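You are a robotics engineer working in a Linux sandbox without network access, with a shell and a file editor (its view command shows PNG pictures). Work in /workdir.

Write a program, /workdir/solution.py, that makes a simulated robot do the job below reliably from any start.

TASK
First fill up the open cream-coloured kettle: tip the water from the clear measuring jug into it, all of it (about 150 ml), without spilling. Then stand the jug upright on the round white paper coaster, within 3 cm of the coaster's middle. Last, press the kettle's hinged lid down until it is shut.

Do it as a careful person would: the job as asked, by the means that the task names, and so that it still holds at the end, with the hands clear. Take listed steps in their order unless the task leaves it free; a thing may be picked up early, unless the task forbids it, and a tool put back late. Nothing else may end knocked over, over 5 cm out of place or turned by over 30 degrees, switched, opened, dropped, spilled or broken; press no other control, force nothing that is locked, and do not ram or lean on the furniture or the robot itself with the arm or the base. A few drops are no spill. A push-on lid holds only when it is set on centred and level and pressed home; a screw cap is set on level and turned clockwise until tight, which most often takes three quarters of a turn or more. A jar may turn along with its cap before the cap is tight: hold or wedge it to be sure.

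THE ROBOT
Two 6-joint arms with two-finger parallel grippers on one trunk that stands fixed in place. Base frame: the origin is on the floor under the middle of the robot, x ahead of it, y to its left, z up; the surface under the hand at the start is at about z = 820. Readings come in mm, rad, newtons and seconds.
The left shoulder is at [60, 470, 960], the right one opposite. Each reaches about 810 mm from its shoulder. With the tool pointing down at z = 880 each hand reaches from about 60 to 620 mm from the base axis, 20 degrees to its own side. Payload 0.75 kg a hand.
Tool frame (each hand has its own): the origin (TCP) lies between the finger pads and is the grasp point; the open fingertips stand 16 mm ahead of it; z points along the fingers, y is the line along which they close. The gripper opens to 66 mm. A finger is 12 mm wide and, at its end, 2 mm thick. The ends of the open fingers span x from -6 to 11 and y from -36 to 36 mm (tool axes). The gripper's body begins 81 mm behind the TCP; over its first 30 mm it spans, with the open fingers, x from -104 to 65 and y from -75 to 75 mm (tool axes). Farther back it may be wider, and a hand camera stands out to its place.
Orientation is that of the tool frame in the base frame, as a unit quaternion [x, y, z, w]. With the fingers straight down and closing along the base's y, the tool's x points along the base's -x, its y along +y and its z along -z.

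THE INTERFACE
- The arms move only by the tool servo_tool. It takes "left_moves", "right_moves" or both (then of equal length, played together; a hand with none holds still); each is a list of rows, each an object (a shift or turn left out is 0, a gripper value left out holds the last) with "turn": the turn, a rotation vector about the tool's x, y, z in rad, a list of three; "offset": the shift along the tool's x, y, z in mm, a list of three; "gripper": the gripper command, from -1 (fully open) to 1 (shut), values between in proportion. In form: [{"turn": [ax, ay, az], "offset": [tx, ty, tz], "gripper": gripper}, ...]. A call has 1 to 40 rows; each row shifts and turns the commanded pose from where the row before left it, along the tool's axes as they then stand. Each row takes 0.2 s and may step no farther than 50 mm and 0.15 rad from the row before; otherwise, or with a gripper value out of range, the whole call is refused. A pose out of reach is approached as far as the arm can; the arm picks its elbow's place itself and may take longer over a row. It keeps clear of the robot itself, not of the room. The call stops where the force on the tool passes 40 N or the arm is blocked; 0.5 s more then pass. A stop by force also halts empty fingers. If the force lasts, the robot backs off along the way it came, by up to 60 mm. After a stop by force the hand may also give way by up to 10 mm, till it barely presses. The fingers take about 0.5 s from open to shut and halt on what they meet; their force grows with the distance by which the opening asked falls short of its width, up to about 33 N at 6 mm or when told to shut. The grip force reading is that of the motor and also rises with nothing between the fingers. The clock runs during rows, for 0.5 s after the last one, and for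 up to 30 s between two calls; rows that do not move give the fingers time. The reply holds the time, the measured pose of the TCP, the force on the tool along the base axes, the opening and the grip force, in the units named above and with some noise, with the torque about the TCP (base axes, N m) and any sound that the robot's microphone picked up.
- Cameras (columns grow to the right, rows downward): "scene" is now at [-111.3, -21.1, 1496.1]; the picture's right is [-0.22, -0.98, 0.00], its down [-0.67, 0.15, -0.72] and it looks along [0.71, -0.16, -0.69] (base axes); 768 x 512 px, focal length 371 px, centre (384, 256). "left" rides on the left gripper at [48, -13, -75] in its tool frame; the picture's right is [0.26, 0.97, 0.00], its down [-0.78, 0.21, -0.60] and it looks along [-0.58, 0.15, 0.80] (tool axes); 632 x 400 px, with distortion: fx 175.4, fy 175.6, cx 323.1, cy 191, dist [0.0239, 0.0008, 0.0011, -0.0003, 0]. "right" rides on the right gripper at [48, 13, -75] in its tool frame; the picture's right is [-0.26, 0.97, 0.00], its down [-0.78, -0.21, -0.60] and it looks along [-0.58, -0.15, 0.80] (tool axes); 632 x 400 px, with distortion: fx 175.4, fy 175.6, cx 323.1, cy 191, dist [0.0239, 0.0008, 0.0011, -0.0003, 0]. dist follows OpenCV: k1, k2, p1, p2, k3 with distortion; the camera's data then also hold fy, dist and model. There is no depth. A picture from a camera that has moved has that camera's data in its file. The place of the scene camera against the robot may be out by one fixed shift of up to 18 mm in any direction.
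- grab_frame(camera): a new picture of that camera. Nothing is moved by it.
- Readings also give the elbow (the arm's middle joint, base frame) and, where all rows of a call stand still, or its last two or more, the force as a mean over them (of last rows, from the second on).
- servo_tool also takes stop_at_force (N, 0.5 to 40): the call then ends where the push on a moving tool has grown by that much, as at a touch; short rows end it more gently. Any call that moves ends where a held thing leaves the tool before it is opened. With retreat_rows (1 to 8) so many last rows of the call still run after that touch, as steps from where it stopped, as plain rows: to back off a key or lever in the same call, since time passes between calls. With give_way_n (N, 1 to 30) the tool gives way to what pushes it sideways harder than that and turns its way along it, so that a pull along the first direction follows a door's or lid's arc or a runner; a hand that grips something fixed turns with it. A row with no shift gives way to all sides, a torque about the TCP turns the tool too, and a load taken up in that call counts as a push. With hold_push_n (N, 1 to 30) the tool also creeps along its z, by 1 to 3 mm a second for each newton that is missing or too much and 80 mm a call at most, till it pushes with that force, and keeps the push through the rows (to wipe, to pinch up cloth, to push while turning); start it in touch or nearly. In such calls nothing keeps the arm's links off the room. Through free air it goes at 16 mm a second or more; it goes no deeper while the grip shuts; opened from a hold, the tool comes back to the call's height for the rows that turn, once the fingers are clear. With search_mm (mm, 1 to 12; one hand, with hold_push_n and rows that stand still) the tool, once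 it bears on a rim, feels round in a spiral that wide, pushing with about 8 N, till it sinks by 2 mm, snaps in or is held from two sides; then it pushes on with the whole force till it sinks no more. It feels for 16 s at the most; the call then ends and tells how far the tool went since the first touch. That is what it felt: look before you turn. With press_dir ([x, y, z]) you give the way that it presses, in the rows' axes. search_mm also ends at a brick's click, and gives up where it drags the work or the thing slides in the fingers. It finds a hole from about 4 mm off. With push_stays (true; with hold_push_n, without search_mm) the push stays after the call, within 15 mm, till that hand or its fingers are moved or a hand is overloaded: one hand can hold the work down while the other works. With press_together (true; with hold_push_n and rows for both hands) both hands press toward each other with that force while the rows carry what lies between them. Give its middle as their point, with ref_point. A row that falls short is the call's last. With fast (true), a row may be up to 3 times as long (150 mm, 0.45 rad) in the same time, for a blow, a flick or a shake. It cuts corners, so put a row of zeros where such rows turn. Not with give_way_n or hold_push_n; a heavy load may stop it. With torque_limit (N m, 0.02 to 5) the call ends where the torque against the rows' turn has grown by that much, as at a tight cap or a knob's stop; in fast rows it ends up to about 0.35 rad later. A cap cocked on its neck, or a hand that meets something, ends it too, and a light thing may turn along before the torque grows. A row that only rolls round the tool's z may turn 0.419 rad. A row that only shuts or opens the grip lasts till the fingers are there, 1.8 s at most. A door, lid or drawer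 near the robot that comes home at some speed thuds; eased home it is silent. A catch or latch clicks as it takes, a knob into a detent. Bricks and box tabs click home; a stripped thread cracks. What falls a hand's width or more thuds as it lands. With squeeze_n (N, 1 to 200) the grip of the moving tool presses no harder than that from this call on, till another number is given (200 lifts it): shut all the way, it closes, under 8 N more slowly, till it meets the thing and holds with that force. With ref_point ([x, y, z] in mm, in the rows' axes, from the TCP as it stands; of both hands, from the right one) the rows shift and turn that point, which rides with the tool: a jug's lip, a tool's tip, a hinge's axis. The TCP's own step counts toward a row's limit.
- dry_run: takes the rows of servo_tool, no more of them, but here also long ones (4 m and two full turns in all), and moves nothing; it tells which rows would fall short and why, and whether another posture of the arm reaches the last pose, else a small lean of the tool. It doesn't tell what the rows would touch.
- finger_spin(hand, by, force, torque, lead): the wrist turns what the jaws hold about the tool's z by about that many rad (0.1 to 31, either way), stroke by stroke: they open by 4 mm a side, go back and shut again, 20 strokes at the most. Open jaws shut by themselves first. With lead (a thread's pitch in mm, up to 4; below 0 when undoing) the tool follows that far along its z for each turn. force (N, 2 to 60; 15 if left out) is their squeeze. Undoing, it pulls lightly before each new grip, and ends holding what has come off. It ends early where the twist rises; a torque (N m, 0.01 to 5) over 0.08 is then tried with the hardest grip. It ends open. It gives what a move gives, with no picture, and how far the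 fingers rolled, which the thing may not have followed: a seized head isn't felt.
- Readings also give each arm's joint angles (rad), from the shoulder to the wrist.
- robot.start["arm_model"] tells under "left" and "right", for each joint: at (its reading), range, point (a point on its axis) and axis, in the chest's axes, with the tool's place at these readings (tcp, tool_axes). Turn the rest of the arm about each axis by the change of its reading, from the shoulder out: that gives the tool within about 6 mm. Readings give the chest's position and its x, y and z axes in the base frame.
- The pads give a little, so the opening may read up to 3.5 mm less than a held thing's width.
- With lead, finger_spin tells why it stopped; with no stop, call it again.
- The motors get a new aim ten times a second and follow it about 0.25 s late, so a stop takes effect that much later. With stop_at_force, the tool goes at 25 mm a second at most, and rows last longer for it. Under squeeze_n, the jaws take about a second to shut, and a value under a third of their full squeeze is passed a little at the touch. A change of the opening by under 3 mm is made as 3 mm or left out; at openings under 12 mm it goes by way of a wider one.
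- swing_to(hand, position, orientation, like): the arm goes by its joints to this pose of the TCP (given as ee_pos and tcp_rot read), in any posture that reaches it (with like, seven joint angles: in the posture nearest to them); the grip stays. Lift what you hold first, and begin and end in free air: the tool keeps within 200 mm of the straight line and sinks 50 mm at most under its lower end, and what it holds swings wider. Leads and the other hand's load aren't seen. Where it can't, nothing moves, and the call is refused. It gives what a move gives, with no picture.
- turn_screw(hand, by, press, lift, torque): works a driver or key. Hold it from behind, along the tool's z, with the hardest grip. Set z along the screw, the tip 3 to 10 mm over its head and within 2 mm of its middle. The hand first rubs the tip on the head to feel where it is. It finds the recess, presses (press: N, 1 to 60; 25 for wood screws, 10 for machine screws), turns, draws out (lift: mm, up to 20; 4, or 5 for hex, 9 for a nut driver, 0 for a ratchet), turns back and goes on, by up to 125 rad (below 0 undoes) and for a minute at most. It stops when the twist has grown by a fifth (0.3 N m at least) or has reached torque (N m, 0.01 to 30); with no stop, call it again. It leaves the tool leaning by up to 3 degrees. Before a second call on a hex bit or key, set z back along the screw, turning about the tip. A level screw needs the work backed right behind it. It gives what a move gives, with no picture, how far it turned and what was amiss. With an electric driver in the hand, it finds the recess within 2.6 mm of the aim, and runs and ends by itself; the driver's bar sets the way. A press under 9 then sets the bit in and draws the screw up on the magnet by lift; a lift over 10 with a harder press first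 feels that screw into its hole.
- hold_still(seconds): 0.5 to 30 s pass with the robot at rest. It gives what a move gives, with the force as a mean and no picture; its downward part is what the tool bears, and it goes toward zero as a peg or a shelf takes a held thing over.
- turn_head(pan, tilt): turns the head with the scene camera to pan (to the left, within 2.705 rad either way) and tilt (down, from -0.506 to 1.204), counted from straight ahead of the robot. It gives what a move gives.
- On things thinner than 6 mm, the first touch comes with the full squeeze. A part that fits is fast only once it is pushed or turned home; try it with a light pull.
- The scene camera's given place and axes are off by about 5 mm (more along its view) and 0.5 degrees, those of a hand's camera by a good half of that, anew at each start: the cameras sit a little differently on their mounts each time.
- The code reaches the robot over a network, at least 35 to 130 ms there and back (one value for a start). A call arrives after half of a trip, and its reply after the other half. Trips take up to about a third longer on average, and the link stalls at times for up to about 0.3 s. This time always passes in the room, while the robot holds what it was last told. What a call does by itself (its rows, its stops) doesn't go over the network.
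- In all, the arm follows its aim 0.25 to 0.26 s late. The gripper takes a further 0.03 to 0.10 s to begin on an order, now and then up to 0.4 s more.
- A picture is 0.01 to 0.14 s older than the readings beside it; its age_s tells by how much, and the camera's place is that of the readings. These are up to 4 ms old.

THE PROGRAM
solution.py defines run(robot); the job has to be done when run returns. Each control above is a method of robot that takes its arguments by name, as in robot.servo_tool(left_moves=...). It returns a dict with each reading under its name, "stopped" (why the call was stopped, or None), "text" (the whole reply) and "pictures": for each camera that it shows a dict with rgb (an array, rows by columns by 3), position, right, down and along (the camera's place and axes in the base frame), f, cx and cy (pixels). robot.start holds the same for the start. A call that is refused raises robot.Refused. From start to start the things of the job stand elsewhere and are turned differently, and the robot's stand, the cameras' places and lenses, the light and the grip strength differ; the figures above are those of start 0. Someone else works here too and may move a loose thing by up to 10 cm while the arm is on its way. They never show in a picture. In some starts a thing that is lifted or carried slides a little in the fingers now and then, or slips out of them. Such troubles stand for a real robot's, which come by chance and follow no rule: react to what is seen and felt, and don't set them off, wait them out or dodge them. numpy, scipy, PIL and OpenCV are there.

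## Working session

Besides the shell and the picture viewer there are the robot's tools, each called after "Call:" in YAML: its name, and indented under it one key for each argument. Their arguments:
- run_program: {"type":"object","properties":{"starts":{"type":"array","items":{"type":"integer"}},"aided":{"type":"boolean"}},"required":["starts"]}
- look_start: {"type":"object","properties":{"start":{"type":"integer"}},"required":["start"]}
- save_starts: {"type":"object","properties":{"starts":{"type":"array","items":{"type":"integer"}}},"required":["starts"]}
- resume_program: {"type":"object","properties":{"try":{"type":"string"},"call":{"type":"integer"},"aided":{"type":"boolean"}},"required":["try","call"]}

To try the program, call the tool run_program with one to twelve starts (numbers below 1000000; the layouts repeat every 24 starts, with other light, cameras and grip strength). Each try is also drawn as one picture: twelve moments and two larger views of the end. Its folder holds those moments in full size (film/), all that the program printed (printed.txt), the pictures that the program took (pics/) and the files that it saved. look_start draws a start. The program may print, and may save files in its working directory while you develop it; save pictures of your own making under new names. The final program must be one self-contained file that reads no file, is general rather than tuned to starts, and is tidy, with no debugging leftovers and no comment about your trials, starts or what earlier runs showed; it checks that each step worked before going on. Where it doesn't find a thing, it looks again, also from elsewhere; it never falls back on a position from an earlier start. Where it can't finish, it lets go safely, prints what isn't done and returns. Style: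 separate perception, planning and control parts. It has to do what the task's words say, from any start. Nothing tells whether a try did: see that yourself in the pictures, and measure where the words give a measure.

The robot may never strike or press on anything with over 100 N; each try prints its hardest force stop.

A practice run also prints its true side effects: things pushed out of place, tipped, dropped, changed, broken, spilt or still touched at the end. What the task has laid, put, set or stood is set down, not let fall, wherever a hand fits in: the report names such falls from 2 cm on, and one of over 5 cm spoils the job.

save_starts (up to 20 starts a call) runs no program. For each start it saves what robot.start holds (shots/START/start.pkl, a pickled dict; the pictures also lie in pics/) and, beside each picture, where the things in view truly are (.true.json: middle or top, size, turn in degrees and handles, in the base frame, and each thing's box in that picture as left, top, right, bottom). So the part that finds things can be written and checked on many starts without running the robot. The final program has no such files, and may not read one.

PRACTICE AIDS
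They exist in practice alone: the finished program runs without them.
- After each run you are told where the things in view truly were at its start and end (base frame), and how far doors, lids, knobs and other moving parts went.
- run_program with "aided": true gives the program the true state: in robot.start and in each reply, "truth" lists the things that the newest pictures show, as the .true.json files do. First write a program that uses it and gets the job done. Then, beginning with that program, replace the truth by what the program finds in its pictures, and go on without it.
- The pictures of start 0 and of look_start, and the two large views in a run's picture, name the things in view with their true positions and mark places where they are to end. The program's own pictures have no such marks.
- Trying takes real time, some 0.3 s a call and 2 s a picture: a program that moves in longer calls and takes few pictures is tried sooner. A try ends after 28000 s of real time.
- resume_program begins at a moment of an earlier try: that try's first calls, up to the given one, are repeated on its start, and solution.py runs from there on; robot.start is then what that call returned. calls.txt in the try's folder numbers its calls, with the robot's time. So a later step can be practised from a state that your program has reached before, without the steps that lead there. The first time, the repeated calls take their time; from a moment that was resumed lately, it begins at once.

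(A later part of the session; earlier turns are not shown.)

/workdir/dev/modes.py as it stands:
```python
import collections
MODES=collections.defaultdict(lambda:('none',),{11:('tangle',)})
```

```bash
cd /workdir; ls; ls src dev; cat build.sh; diff -q solution.py dev/solution_v030.py; wc -l src/*.py
```

```text
build.sh
dev
m1.png
m2.png
pics
runs
shots
solution.py
src
src_v011
src_v015
src_v018
src_v021
src_v030
start0
dev:
aid.py
b1.py
b2.py
bench.py
c1.py
c2.py
crop.py
d321.py
e1.py
e2.py
e3.py
e4.py
e5.py
e6.py
e7.py
feas.py
fitv.py
g1.py
g2.py
g3.py
g4.py
g5.py
g6.py
g7.py
geo.py
handfits.pkl
inject.py
j1.pkl
j1.py
j2.py
j3.py
j323.py
j4.py
jug.png
jug.txt
jug2.png
k1.py
k10.py
k11.py
k12.py
k2.py
k3.py
k4.py
k5.py
k5_0.txt
k5_1.txt
k6.py
k7.py
k8.py
k9.py
kettle.png
kettle.txt
kettle14.png
kettle17.png
kettle2.png
kin.py
l1.py
l2.py
lagj.py
ld.py
lidsp.py
m1.png
m1.py
m2.png
m2.py
m3.png
m4.png
mc.py
modes.py
mont.py
o0.txt
o1.txt
o2.txt
p1.py
p2.py
p3.py
p4.py
p5.py
p6.py
p7.py
q1.py
q2.py
q3.py
q4.py
q5.py
r1.py
r2.py
r3.py
r321.py
r4.py
refs0.pkl
refs1.pkl
replay.py
s1.py
s2.pkl
s2.py
s3.py
s4.py
s5.py
s6.py
s7.py
s8.py
s9.py
show.py
solution_v030.py
spans.py
st.py
summ.py
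t1.py
t2.py
t3.py
t4.py
trace.py
v1.py
vis.py
wd.py
xlib.py

src:
a_geom.py
b_shapes.py
c_see.py
d_plan.py
e_ctrl.py
f_job.py
#!/bin/sh
cd /workdir
case "$1" in
dev) cat src/[a-z]_*.py dev/aid.py dev/trace.py > solution.py;;
inject) cat src/[a-z]_*.py dev/aid.py dev/trace.py dev/modes.py dev/inject.py > solution.py;;
*) cat src/[a-z]_*.py > solution.py;;
esac
python3 -m py_compile solution.py && rm -rf __pycache__
  126 src/a_geom.py
  100 src/b_shapes.py
  521 src/c_see.py
  526 src/d_plan.py
  175 src/e_ctrl.py
  431 src/f_job.py
 1879 total
```

```bash
cd /workdir; cat src/f_job.py
```

```text
# ======================================================================================
# The job
# ======================================================================================

WIDE_OPEN = 66.0
POUR_STAGES = np.array([45, 57, 68, 78, 90, 103]) * DEG
EMPTY_TIP = 97 * DEG
ON_COASTER = (17.0, 20.0, 23.0, 26.0)       # how near the middle is near enough, the more often it has been corrected
# The fingers' gap widens toward the palm, so their opening tells how deep the handle lies in them.
SNUG_OPENING = (5.4, 8.7)
ATTEMPTS = 12


def grip_opening(grip):
    return 30.0 if grip.on_handle else 46.0


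class Job:
    def __init__(self, robot):
        self.rig, self.world = Rig(robot), World()
        self.holder = self.grip = None          # the hand that holds the jug, and how
        self.at_jug = None                      # the hand whose fingers are round the jug's handle or rim
        self.corrections, self.lid_when_open = 0, None
        self.fields = {hand: field_of(hand_view(robot.start["pictures"][hand], self.rig.tool(hand), WIDE_OPEN),
                                      self.rig.tool(hand)) for hand in HANDS}

    # ---- looking

    def held_jug(self):
        return None if self.holder is None else self.rig.tool(self.holder) @ inverse(self.grip.pose)

    def scene_view(self):
        view = View(self.rig.picture("scene"))
        for hand in HANDS:
            middles, radii = arm_balls(hand, self.rig.tool(hand))
            view.hide_balls(middles, radii + 10)
        return view

    def hand_view(self, hand):
        view = hand_view(self.rig.picture(hand), self.rig.reading(hand), self.rig.width(hand))
        view.pose = self.rig.tool(hand) @ inverse(self.rig.reading(hand)) @ view.pose
        return view

    def glance(self):
        """Look with the scene camera. Returns the view, and whether something has been moved."""
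        view = self.scene_view()
        changed = self.world.update(view, self.held_jug())
        if not self.world.all_in_view:
            raise Trouble("the jug or the kettle is out of sight")
        return view, changed

    def glance_at_kettle(self, planned_for):
        view, _ = self.glance()
        if moved(planned_for, self.world.kettle):
            raise Trouble("the kettle has been moved")
        return view

    def survey(self):
        """Find jug and kettle, turning the head where they do not show. Returns the view."""
        pan, tilt = self.rig.robot.start["head pan, tilt"]
        for aside in (None, 0.35, -0.35, 0.0):
            if aside is not None:
                self.rig.turn_head(pan + aside, tilt)
            view = self.scene_view()
            self.world.update(view, self.held_jug())
            if self.world.all_in_view:
                if self.holder is None:
                    self.world.chart_counter(view)
                return view
        raise Trouble("the upright jug or the kettle was not found")

    def look_for_coaster(self, scene_eye):
        """Where the scene camera does not show the coaster, look behind the jug and the kettle with the hands' cameras."""
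        world = self.world
        for hand, looks, thing in (("left", JUG_LOOKS, world.jug), ("right", kettle_looks(world.opening), world.kettle)):
            if world.coaster is None:
                vantage = plan_vantage_behind(self.space(hand), self.rig.tool(hand), self.fields[hand], thing, scene_eye)
                if vantage is not None:
                    self.travel(hand, vantage, WIDE_OPEN)
                    world.update_coaster(self.take_bearings(hand, looks, thing, FAR_DOUBT), world.jug)
                    self.go_home(hand)
        if world.coaster is None:
            raise Trouble("the coaster was not found")

    def correct_hand(self, hand, view, pose, seen):
        """Correct a hand and its view, in which a thing that stands at this pose was seen."""
        if seen.quality < LIKELY:
            raise Trouble(f"the {hand} hand's camera does not show what it should")
        correction = pose @ inverse(seen.pose)
        self.rig.believe(hand, correction @ self.rig.tool(hand))
        view.pose = correction @ view.pose

    def take_bearings(self, hand, looks, pose, doubt, solids=(), view=None):
        """Correct the hand's pose by how its camera shows a thing whose pose is known. Returns the corrected view."""
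        view = view or self.hand_view(hand)
        self.correct_hand(hand, view, pose, locate([view], looks, pose, place(self.rig.tool(hand)), doubt, solids))
        return view

    def check_lid_open(self, view):
        raised = lid_raised(view, self.world.kettle)
        self.lid_when_open = self.lid_when_open or raised
        if raised < min(SURE, 0.6 * self.lid_when_open):
            raise Trouble("the kettle's lid has fallen shut")

    def check_grip(self):
        """Make sure that the jug is still in the hand, and see how it lies there."""
        hand = self.holder
        tool, view = self.rig.tool(hand), self.hand_view(hand)
        seen = locate([view], JUG_LOOKS, self.held_jug(), place(tool), GRIP_DOUBT, self.world.kettle_solid())
        if self.rig.width(hand) < 0.5 and seen.quality < SURE:
            raise Slipped("the jug is not in the hand")
        if seen.quality > LIKELY:
            self.grip = self.grip._replace(pose=inverse(seen.pose) @ tool)

    def watch_held_jug(self, views, doubt):
        """Correct the holding hand's pose by how other cameras show the jug. Returns whether they do."""
        jug = self.held_jug()
        seen = locate(views, JUG_LOOKS, jug, place(jug @ shift(JUG.height / 2 * UP)), doubt, self.world.kettle_solid())
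        if seen.quality > LIKELY:
            self.rig.believe(self.holder, seen.pose @ self.grip.pose)
        return seen.quality > LIKELY

    def watch_pour(self, observer, kettle, observer_doubt=NUDGED_DOUBT, jug_doubt=NUDGED_DOUBT):
        """See where the jug is against the kettle: with the scene camera, and with the observing hand's if there is one."""
        rig, world = self.rig, self.world
        views = [self.glance_at_kettle(kettle)]
        if observer is not None:
            view = self.hand_view(observer)
            middles, radii = arm_balls(self.holder, rig.tool(self.holder))
            nearer = norm(middles - place(view.pose)) < norm(place(self.held_jug()) - place(view.pose)) + 30
            view.hide_balls(middles[nearer], radii[nearer] + 5)
            views.append(self.take_bearings(observer, kettle_looks(world.opening), world.kettle, observer_doubt, view=view))
        if not self.watch_held_jug(views, jug_doubt):
            raise Trouble("the jug does not show over the kettle")

    # ---- moving the empty hand

    def space(self, hand):
        jug = self.world.jug if self.holder is None else self.held_jug()
        jugs = [] if jug is None or hand == self.holder else [jug]
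        return Space(hand, self.world, jugs, [self.rig.tool(other(hand))])

    def travel(self, hand, goal, opening, least_room=0.0):
        if self.rig.miss(hand, goal) < 25:
            return
        path, room = self.space(hand).free_path(self.rig.tool(hand), goal)
        if room < least_room:
            raise Trouble(f"there is no free way for the {hand} hand")
        self.rig.follow(hand, path, 180, 0.6, False, opening)

    def go_home(self, hand):
        if self.rig.tangled(hand):
            self.rig.swing_home(hand)
        elif norm(place(self.rig.tool(hand)) - place(self.rig.home[hand])) > 40:
            self.travel(hand, self.rig.home[hand], WIDE_OPEN, -np.inf)

    def withdraw(self):
        """Open the fingers that are at the jug, draw them back, and clear the view."""
        hand, rig = self.at_jug, self.rig
        if hand is not None:
            rig.set_fingers(hand, grip_opening(self.grip))
            rig.follow(hand, shift(8 * UP) @ rig.tool(hand) @ shift([0, 0, -APPROACH]), 60, 0.3)
            self.at_jug = None
        for hand in HANDS:
            self.go_home(hand)

    def post_observer(self, hand, jugs, scene_eye):
        """Bring the free hand to where it sees the jug in these poses. Returns the hand, or None if it cannot."""
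        space = Space(hand, self.world, [self.held_jug(), *jugs[[0, -1]]],
                      [jug @ self.grip.pose for jug in (self.held_jug(), *jugs[[0, -1]])])
        vantage = plan_pour_vantage(space, self.rig.tool(hand), self.fields[hand], jugs[1], scene_eye)
        if vantage is None:
            return None
        self.travel(hand, vantage, WIDE_OPEN)
        return hand

    # ---- handling the jug

    def fetch_jug(self, plan):
        """Take the jug up as plan(world) has it, planning anew whenever a look changes what is known. Returns the Move."""
        for _ in range(5):
            move = plan(self.world)
            if move is None:
                raise Trouble("no way to handle the jug was found")
            try:
                if self.reach_for_jug(move.hand, move.grip):
                    self.take(move.hand, move.grip)
                    return move
            except Trouble:
                self.world.failed_moves.append(move)
                raise
        raise Trouble("the things do not stay where they are")

    def reach_for_jug(self, hand, grip):
        """Bring a hand before the jug and see where it has got to. Returns whether all is as planned."""
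        world = self.world
        self.go_home(other(hand))
        self.travel(hand, plan_stand_off(self.space(hand), world.jug, grip), grip_opening(grip))
        if self.glance()[1]:
            return False
        view = self.hand_view(hand)
        seen, yaw = sight_jug(view, world, place(self.rig.tool(hand)))
        world.jug = world.jug @ turn(2, yaw)
        self.correct_hand(hand, view, world.jug, seen)
        return yaw == 0

    def steer_in(self, hand, goal):
        """Lead the open fingers round the handle or rim, by the hand's camera."""
        rig, world = self.rig, self.world

        def off_after_move_to(pose, speed):
            rig.follow(hand, pose, speed, 0.3, opening=grip_opening(self.grip))
            self.take_bearings(hand, JUG_LOOKS, world.jug, NEAR_DOUBT, world.kettle_solid())
            return np.abs(place(inverse(goal) @ rig.tool(hand)))

        for back in (75, 52, 48, 45, 42):
            aside = off_after_move_to(goal @ shift([0, 0, -back]), 60)[:2]
            if back < 60 and np.all(aside < [4.5, 3]):
                break
        if aside.max() > 8:
            raise Trouble("the fingers do not line up with the jug")
        for _ in range(3):
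            if np.all(off_after_move_to(goal, 45) < [7, 5, 4]):
                break

    def take(self, hand, grip):
        """From before the jug: go in, grip, and lift."""
        rig, world = self.rig, self.world
        self.at_jug, self.grip = hand, grip
        self.steer_in(hand, world.jug @ grip.pose)
        rig.set_fingers(hand, 0)
        for _ in range(2):
            if grip.on_handle and not SNUG_OPENING[0] < rig.width(hand) < SNUG_OPENING[1]:
                better = rig.tool(hand) @ shift([0, 0, 5 if rig.width(hand) > SNUG_OPENING[0] else -5])
                rig.set_fingers(hand, grip_opening(grip))
                rig.follow(hand, better, 45, 0.3)
                rig.set_fingers(hand, 0)
        if not 1 < rig.width(hand) < 13:
            raise Trouble("the fingers have missed their hold on the jug")
        self.holder, self.grip = hand, grip._replace(pose=inverse(world.jug) @ rig.tool(hand))
        world.jug = None
        self.check_grip()
        rig.reach(hand, shift(LIFT * UP) @ rig.tool(hand), 10)
        self.check_grip()

    def carry(self, path):
        self.rig.follow(self.holder, path, 130, 0.45, False)
        self.check_grip()

    def touch_down(self):
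        """Lower the jug until the counter bears it."""
        hand, rig = self.holder, self.rig
        rig.follow(hand, shift(-(place(self.held_jug())[2] - COUNTER - 6) * UP) @ rig.tool(hand), 35, 0.3)
        for _ in range(9):
            if rig.step_down(hand, 6) < 3 and rig.lag(hand)[2] < -3:
                return
        raise Trouble("the jug does not come to rest")

    def put(self, target):
        """Stand the held jug at the target, unless the kettle, or a coaster near the target, is moved meanwhile."""
        hand, rig, world = self.holder, self.rig, self.world
        above = shift((LIFT + 15) * UP) @ target
        if rig.miss(hand, above @ self.grip.pose) > 25:
            path, room = self.space(hand).carry_path(self.grip.pose, self.held_jug(), above)
            if room < -0.1:
                raise Trouble("there is no free way for the jug")
            self.carry(path)
        view, kettle, coaster = self.scene_view(), world.kettle, world.coaster
        world.update(view, self.held_jug())
        coaster_matters = any(norm(place(pose) - place(target)) < 110
                              for pose in (coaster, world.coaster) if pose is not None)
        if moved(kettle, world.kettle) or (coaster_matters and moved(coaster, world.coaster)):
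            return
        self.watch_held_jug([view], CARRIED_DOUBT)
        rig.reach(hand, shift(32 * UP) @ target @ self.grip.pose, 6, 2)
        self.watch_held_jug([self.scene_view()], NUDGED_DOUBT)
        rig.reach(hand, shift(24 * UP) @ target @ self.grip.pose, 10, 1)
        self.touch_down()
        jug = self.held_jug()
        self.holder, world.jug = None, standing(*place(jug)[:2], heading(jug), COUNTER)
        self.withdraw()

    def put_aside(self):
        target = plan_hand_over(self.space(self.holder), self.grip, self.held_jug())
        if target is None:
            raise Trouble("there is no place to stand the jug")
        self.put(target)

    def pour(self, pour):
        """Tip the jug in stages, keeping its lip over the kettle's mouth. Returns whether it was tipped far enough."""
        hand, rig, kettle = self.holder, self.rig, self.world.kettle

        def jug_at(tips):
            return pour_poses(self.world.kettle, pour.azimuth, pour.lip, np.asarray(tips))

        path, _ = way_to_pour(self.space(hand), self.grip, self.held_jug(), pour)
        last_stretch = norm(place(path) - place(path[-1])) < 60
        self.carry(path[:max(last_stretch.argmax(), 1)])
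        scene_eye = place(self.glance_at_kettle(kettle).pose)
        observer = self.post_observer(other(hand), jug_at(POUR_STAGES), scene_eye)
        self.watch_pour(observer, kettle, FAR_DOUBT, CARRIED_DOUBT)
        rig.follow(hand, np.concatenate([path[last_stretch][:-1], jug_at([POUR_START]) @ self.grip.pose]), 70, 0.3)
        try:
            for tip, next_tip in zip(POUR_STAGES, POUR_STAGES[1:]):
                self.check_grip()
                self.watch_pour(observer, kettle)
                rig.follow(hand, jug_at(np.linspace(tip, next_tip, 4)[1:]) @ self.grip.pose, 40, 0.1)
            rig.wait(2)
            self.watch_pour(observer, kettle)
            return jug_angles(self.held_jug())[1] > EMPTY_TIP
        finally:
            self.tip_back(jug_at)

    def tip_back(self, jug_at):
        """Tip the jug back with its lip over the kettle's mouth, so that it does not leave there brimming."""
        for _ in range(3):
            tips = np.linspace(jug_angles(self.held_jug())[1], POUR_START, 10)[1:]
            with suppress(Trouble):
                self.rig.follow(self.holder, jug_at(tips) @ self.grip.pose, 80, 0.4)
                return

    def press_lid(self, hand, poses):
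        """Swing the lid down and press on it. Returns whether its catch clicked or it was pressed hard."""
        rig, clicks = self.rig, self.rig.clicks
        rig.follow(hand, poses[1:-1], 45, 0.3)
        self.world.opening = 0.0
        rig.follow(hand, shift(5 * UP) @ poses[-1], 35, 0.3)
        try:
            for _ in range(12):
                if rig.clicks == clicks:
                    rig.step_down(hand, 5)
        except Trouble:
            return True
        return rig.clicks > clicks or rig.lag(hand)[2] < -30

    # ---- the steps; each returns whether it is done, and is repeated until it is

    def fill_kettle(self):
        view = self.survey()
        if self.holder is None:
            self.check_lid_open(view)
            move = self.fetch_jug(plan_pour)
            if move.target is not None:
                self.put(move.target)
                return False
            self.glance()
        pour = choose_pour(self.space(self.holder), self.grip, self.held_jug())
        if pour is None:
            self.world.failed_pours.append(self.holder)
            self.put_aside()
            return False
        return self.pour(pour)

    def stand_jug_on_coaster(self):
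        world, view = self.world, self.survey()
        if self.holder is not None:
            target = plan_onto_coaster(self.space(self.holder), self.grip, self.held_jug())
            if target is None:
                self.put_aside()
            else:
                self.put(target)
            return False
        self.look_for_coaster(place(view.pose))
        off = norm(place(world.jug @ JUG_MIDDLE) - place(world.coaster))
        if off < ON_COASTER[min(self.corrections, len(ON_COASTER) - 1)]:
            return True
        self.corrections += off < COASTER_RADIUS
        self.put(self.fetch_jug(plan_to_coaster).target)
        return False

    def shut_lid(self):
        rig, world = self.rig, self.world
        world.opening = LID_OPEN
        raised_before = lid_raised(self.survey(), world.kettle)
        kettle, choice = world.kettle, plan_lid(world, {hand: rig.tool(hand) for hand in HANDS})
        if choice is None:
            raise Trouble("no hand reaches the lid")
        world.tried_pushes.append(choice)
        hand, poses = choice
        vantage = plan_lid_vantage(self.space(hand), rig.tool(hand), self.fields[hand], poses[0])
        if vantage is not None:
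            self.travel(hand, vantage, WIDE_OPEN)
            self.glance_at_kettle(kettle)
            self.take_bearings(hand, kettle_looks(world.opening), kettle, FAR_DOUBT)
        self.travel(hand, shift(LID_HOVER * UP) @ poses[0], 0)
        self.glance_at_kettle(kettle)
        rig.reach(hand, poses[0], 8)
        pressed_home = self.press_lid(hand, poses)
        rig.follow(hand, shift(80 * UP) @ poses[-1], 60, 0.3, False)
        self.go_home(hand)
        return pressed_home and lid_raised(self.survey(), world.kettle) < max(0.75 * raised_before, SURE)

    # ---- coping with trouble

    def attempt(self, step):
        """Get the hands clear, but for one that holds the jug, and try a step once."""
        try:
            if self.holder is not None:
                self.check_grip()
                self.go_home(other(self.holder))
            elif self.world.kettle is not None:
                self.withdraw()
            return step()
        except Trouble as why:
            print("Trouble:", why)
            if isinstance(why, Slipped):
                self.holder = None
            return False

    def accomplish(self, step):
        return any(self.attempt(step) for _ in range(ATTEMPTS))

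    def let_go(self):
        """Stand the jug down if it is still held."""
        if self.holder is not None:
            self.put_aside()
        return self.holder is None


def run(robot):
    job = Job(robot)
    steps = [("fill the kettle", job.fill_kettle), ("stand the jug on the coaster", job.stand_jug_on_coaster),
             ("shut the lid", job.shut_lid), ("see that the jug is still on the coaster", job.stand_jug_on_coaster)]
    for index, (name, step) in enumerate(steps):
        if not job.accomplish(step):
            job.accomplish(job.let_go)
            print("Not done:", "; ".join(name for name, _ in steps[index:]))
            return
        print("Done:", name)
```

```bash
cd /workdir; cat src/e_ctrl.py; cat dev/g7.py; cat dev/inject.py dev/modes.py
```

```text
# ======================================================================================
# Control
# ======================================================================================

# How far the shoulder hangs below its aim while it rises and while it sinks, in rad for each mm of reach.
RISING_LAG, SINKING_LAG = 7.5e-5, 1e-5
JOINT_SENSE = {"left": np.array([-1, 1, 1, -1, 1, -1]), "right": 1}     # the left arm's readings are mirrored
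FAR_SHORT = 45.0            # an arm that ends this far from an aim out of reach has failed in its move
STRETCHED_RATE = 0.15       # rad a second, of shoulder and elbow
# How far the readings tend to be off: by each joint, by the like in like postures, and by the same shift in all.
JOINT_DOUBT = np.array([0.6, 0.3, 0.3, 2.0, 1.0, 3.0]) * DEG
LOCAL_DOUBT = np.repeat([5.0, 2 * DEG], 3)
COMMON_DOUBT = np.repeat([9.0, 0.0], 3)


class Trouble(Exception):
    """A step did not work."""


class Slipped(Trouble):
    """The jug has left the hand."""


def resample(hand, path, speed, spin):
    """Poses 0.2 s apart along a path, starting and ending gently.

    A stretched arm goes slowly, or the friction of its joints would read as a blow."""
    steps = untwist(inverse(path[:-1]) @ path[1:])
    q, _, span = posture(hand, path)
    stretch = np.clip((np.maximum(span[:-1], span[1:]) - 480) / 70, 0, 1)
    seconds = np.maximum.reduce([norm(steps[:, :3]) / speed, norm(steps[:, 3:]) / spin,
                                 stretch * np.abs(np.diff(q[:, 1:3], axis=0)).max(1) / STRETCHED_RATE])
    effort = np.r_[0, np.cumsum(seconds + 1e-6)]
    count = int(np.ceil(effort[-1] / 0.2)) + 2
    pace = np.minimum(np.minimum(np.arange(1, count + 1), np.arange(count, 0, -1)), 3)
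    at = np.interp(np.cumsum(pace) / pace.sum() * effort[-1], effort, np.arange(len(path)))
    index = np.minimum(at.astype(int), len(path) - 2)
    return path[index] @ twist(steps[index] * (at - index)[:, None])


def likely_error(hand, sightings, q):
    """The error of the tool's reading in the posture q, by Gaussian regression on (posture, error) pairs."""
    def effects(posture_now):
        tool = tool_pose(hand, posture_now)
        return np.transpose([gap_between(tool, bent) for bent in tool_pose(hand, posture_now + np.diag(JOINT_DOUBT))])

    def covariance(a, b):
        return effects(a) @ effects(b).T + np.diag(LOCAL_DOUBT ** 2 * np.exp(-norm(a - b) / 1.2) + COMMON_DOUBT ** 2)

    postures, errors = zip(*sightings)
    among = np.block([[covariance(a, b) for b in postures] for a in postures])
    noise = np.diag(np.tile(0.3 * LOCAL_DOUBT, len(postures)) ** 2)
    return np.hstack([covariance(q, b) for b in postures]) @ np.linalg.solve(among + noise, np.concatenate(errors))


class Rig:
    """The robot's arms, head and cameras.

    A soft arm trails its aim (the lag), and its tool lies somewhat off its reading (the error, which pictures tell)."""

    def __init__(self, robot):
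        self.robot, self.state = robot, robot.start
        self.aim = {hand: self.reading(hand) for hand in HANDS}
        self.home = dict(self.aim)
        self.error = {hand: np.zeros(6) for hand in HANDS}
        self.sightings = {hand: [] for hand in HANDS}
        self.clicks = 0

    def reading(self, hand):
        pose = shift(self.state[hand + "_ee_pos"])
        pose[:3, :3] = Rotation.from_quat(self.state[hand + "_tcp_rot"]).as_matrix()
        return pose

    def tool(self, hand):
        return nudged(self.reading(hand), self.error[hand])

    def believe(self, hand, tool):
        self.error[hand], q = gap_between(self.reading(hand), tool), posture(hand, self.reading(hand))[0]
        self.sightings[hand] = [pair for pair in self.sightings[hand] if norm(pair[0] - q) > 0.4] + [(q, self.error[hand])]

    def lag(self, hand):
        return gap_between(self.reading(hand), self.aim[hand])

    def width(self, hand):
        return self.state[hand + "_grip_width"]

    def picture(self, camera):
        return self.robot.grab_frame(camera=camera)["pictures"][camera]

    def wait(self, seconds):
        self.state = self.robot.hold_still(seconds=seconds)

    def turn_head(self, pan, tilt):
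        self.state = self.robot.turn_head(pan=pan, tilt=tilt)

    def move(self, hand, aim, control, arguments):
        """Call a control that moves one arm toward an aim. Returns whether it was in reach."""
        try:
            self.state = control(**arguments)
        except self.robot.Refused as why:
            raise Trouble(f"a move of the {hand} arm was refused: {why}")
        self.clicks += "click" in self.state["text"]
        in_reach = "out of reach" not in self.state["text"]
        self.aim[hand] = aim if in_reach and not self.state["stopped"] else self.reading(hand)
        if self.state["stopped"]:
            raise (Slipped if "left the tool" in self.state["stopped"] else Trouble)(self.state["stopped"])
        return in_reach

    def tangled(self, hand):
        """Whether the arm has got into another posture than the one that is planned with, or its elbow is straight."""
        joints = np.delete(self.state[hand + "_joint angles"], 2) * JOINT_SENSE[hand]
        return joints[2] < ELBOW_CRANK + 0.15 or np.abs(wrap(joints - posture(hand, self.reading(hand))[0])).max() > 0.5

    def swing_home(self, hand):
        start = self.robot.start
        self.move(hand, self.home[hand], self.robot.swing_to,
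                  {"hand": hand, "position": start[hand + "_ee_pos"], "orientation": start[hand + "_tcp_rot"],
                   "like": start[hand + "_joint angles"]})

    def play(self, hand, aims, opening=None):
        """Send aims, one a row; raises Trouble where the arm is stopped or falls far short."""
        for first in range(0, len(aims), 40):
            part = aims[first:first + 40]
            steps = untwist(inverse(np.concatenate([self.aim[hand][None], part[:-1]])) @ part)
            rows = [{"offset": step[:3].tolist(), "turn": step[3:].tolist()} for step in steps]
            if opening is not None:
                rows[0]["gripper"] = float(np.clip(1 - opening / 33, -1, 1))
            if not self.move(hand, part[-1], self.robot.servo_tool, {hand + "_moves": rows}):
                if apart(self.reading(hand), aims[-1]) > FAR_SHORT:
                    raise Trouble(f"the {hand} arm does not get to where it is sent")
                return

    def follow(self, hand, path, speed, spin, fine=True, opening=None):
        """Lead the tool from where it is along the path.

        The aims allow for the shoulder's friction. A fine move keeps the lag and the error that the arm has now;
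        on any other they fade to what is to be expected at the end."""
        path = np.concatenate([self.tool(hand)[None], np.reshape(path, (-1, 4, 4))])
        poses = np.concatenate([path[:1], resample(hand, path, speed, spin), path[-1:]])
        error = self.error[hand]
        if self.sightings[hand] and not fine:
            self.error[hand] = likely_error(hand, self.sightings[hand], posture(hand, path[-1])[0])
        poses = nudged(poses, -np.linspace(error, self.error[hand], len(poses)))
        shoulder = posture(hand, poses)[0][:, 1]
        now = posture(hand, self.aim[hand])[0][1] - shoulder[0]
        leads = [now, now]
        for change, reach in zip(np.diff(shoulder), norm((place(poses[1:]) - SHOULDER[hand])[:, :2])):
            rising, sinking = -RISING_LAG * reach, -SINKING_LAG * reach
            if fine:
                rising, sinking = min(rising, now), max(sinking, min(now, 0.005))
            leads.append(leads[-1] if abs(change) < 3e-4 else rising if change < 0 else sinking)
        rest = gap_between(about_shoulder(hand, poses[0], now), self.aim[hand])
        share = np.linspace(1, fine, len(poses))[1:, None]
        aims = about_shoulder(hand, poses[1:], np.convolve(leads, np.ones(3) / 3, "valid"))
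        self.play(hand, within_reach(hand, nudged(aims, share * rest)), opening)

    def miss(self, hand, goal):
        return apart(self.tool(hand), goal)

    def reach(self, hand, goal, within, tries=3):
        """Move straight to a goal near by, correcting the aim until the tool is there."""
        for _ in range(tries):
            if self.miss(hand, goal) > within:
                self.follow(hand, goal, 60, 0.3)

    def step_down(self, hand, by):
        """Lower the aim, so that the tool sinks or presses harder. Returns how far it sank."""
        before = place(self.reading(hand))[2]
        self.play(hand, blend(self.aim[hand], shift(-by * UP) @ self.aim[hand], 2))
        return before - place(self.reading(hand))[2]

    def set_fingers(self, hand, opening):
        self.play(hand, np.array([self.aim[hand]] * 4), opening)
from g6 import *
def sunk2(view,jug,pivot,solids,doubt):
    f=locate([view],JUG_LOOKS,jug,pivot,doubt,solids)
    gone=place(f.pose@inverse(jug)@shift(pivot))-pivot
    sight=unit(pivot-place(view.pose)); across=UP-sight*sight[2]
    return -gone@across/across[2], f.quality
if __name__=='__main__':
  out=[]
  for d in sorted(glob.glob('../runs/01[3578]*')+glob.glob('../runs/02[0235]*')+glob.glob('../runs/038*'))[int(sys.argv[1])::2]:
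    try: L=pickle.load(open(d+'/log.pkl','rb')); F=pickle.load(open(d+'/fits.pkl','rb'))
    except Exception as e: continue
    for k,f in enumerate(F):
        if f['what']=='world' and f['held'] is not None and f['tag']=='steer_in' and F[k-1]['what']=='jug':
            h=F[k-1]; v=mkview(L,f['views'][0]); solids=[solid(kettle_looks(h['opening']).opaque,h['kettle'])]
            row=[sunk2(v,shift(up*UP)@h['pose'],h['pivot']+up*UP,solids,doubt) for doubt in (CARRIED_DOUBT,(12.0,0.04),(8.0,0.04)) for up in (0,17,30)]
            out.append((os.path.basename(d),Match(v,JUG_LOOKS,h['pose'],solids).share,np.array(row).reshape(3,3,2)))
  pickle.dump(out,open('/tmp/g6_%s.pkl'%sys.argv[1],'wb')); print(len(out))


# ---- development fault injection (not part of the final program)
_KETTLES={(475,-147):0,(489,-226):1,(377,-82):2,(377,-73):3,(407,-145):4,(390,-161):5,(373,-79):6,(516,-170):7,(447,-123):8,(342,-118):9,(493,-148):10,(306,-190):11,(543,-237):12,(473,-65):13,(355,-161):14,(374,-128):15,(416,-77):16,(394,-77):17,(358,-115):18,(456,-77):19,(386,-123):20,(419,-171):21,(403,-117):22,(390,-128):23}
def _mode():
    if 'mode' not in _S:
        c=[t for t in _S['spy'].start['truth'] if t['name']=='kettle'][0]['centre']
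        _S['mode']=MODES[min(_KETTLES.items(),key=lambda kv:np.hypot(kv[0][0]-c[0],kv[0][1]-c[1]))[1]]; print('INJECT',_S['mode'])
    return _S['mode']
def _once(*names):
    if _mode()[0] in names and not _S.get('fired'):
        _S['fired']=1; print('  injected now'); return _mode()
def _fake(P,m): return shift([m[1],m[2],0])@P@turn(2,m[3]*DEG)
def _pre(name,modes,what):
    f=globals()[name]
    def g(first,*a):
        w=_S['job'].world; m=_once(*modes)
        if m: setattr(w,what(m),_fake(getattr(w,what(m)),m)); 
        if m and isinstance(first,Space): first.kettle=w.kettle
        return f(first,*a)
    globals()[name]=g
_pre('plan_pour',('jug','kettle0'),lambda m:m[0].rstrip('0'))
_pre('choose_pour',('kettle1',),lambda m:'kettle')
_pre('plan_lid',('kettle2',),lambda m:'kettle')
_pre('plan_onto_coaster',('coaster',),lambda m:'coaster')
_pre('plan_to_coaster',('coaster2','jug2'),lambda m:m[0].rstrip('2'))
_uc=World.update_coaster
def _uc2(self,view,jug):
    if _mode()[0]=='nocoaster' and view.dist is None and self.coaster is None: return
    _uc(self,view,jug)
World.update_coaster=_uc2
def _loosen(job,width,rows):
    h=job.holder; g=lambda w:{'gripper':float(np.clip(1-w/33,-1,1))}
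    job.rig.state=job.rig.robot.servo_tool(**{h+'_moves':[g(width)]*rows+[g(0)]*4})
def _bc(self,path):
    full=not _S.get('poured')
    m=_once('slide_full' if full else 'slide_empty')
    if m: _loosen(self,self.rig.width(self.holder)+m[1],m[2])
_wrap(Job,'carry',_bc)
_wrap(Job,'pour',None,lambda *a:_S.update(poured=1))
def _at(self,r,hand,grip):
    if _once('drop'):
        rig=self.rig; rig.set_fingers(hand,30); rig.follow(hand,rig.tool(hand)@shift([0,0,-45]),60,0.3); rig.set_fingers(hand,0)
        raise Trouble('stopped: something')
_wrap(Job,'take',None,_at)
_wp=Job.watch_pour
def _wp2(self,*a):
    _S['wp']=_S.get('wp',0)+1
    if _mode()[0]=='pourstop' and _S['wp']==_mode()[1]+2 and _once('pourstop'):
        self.rig.aim[self.holder]=self.rig.reading(self.holder); self.rig.set_fingers(self.holder,0)
        raise Trouble('stopped: pretend')
    _wp(self,*a)
Job.watch_pour=_wp2
_cp=choose_pour
def choose_pour(*a): return None if _once('nopour') else _cp(*a)

_jr=joint_room
def joint_room(hand,tool,loaded=False):
    if 'spy' not in _S or _mode()[0]!='tangle': return _jr(hand,tool,loaded)
    q, _, span = posture(hand, tool)
    to_limit = np.minimum(q - JOINT_LOW, JOINT_HIGH - q).min(-1)
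    return np.minimum.reduce([(597 - span) / (45 if loaded else 22), (to_limit - 0.05) / 0.2, (q[..., 4] - 0.2) / 0.25])
_ppv=plan_pour_vantage
def plan_pour_vantage(space,*a):
    if _mode()[0]!='tangle': return _ppv(space,*a)
    return _TANGLE
_TANGLE=shift([183.4, -359.2, 1073.2]); _TANGLE[:3,:3]=Rotation.from_quat([-0.599, 0.645, 0.011, 0.475]).as_matrix(); _TANGLE=shift([-3,3,-10])@_TANGLE
import collections
MODES=collections.defaultdict(lambda:('none',),{11:('tangle',)})
```

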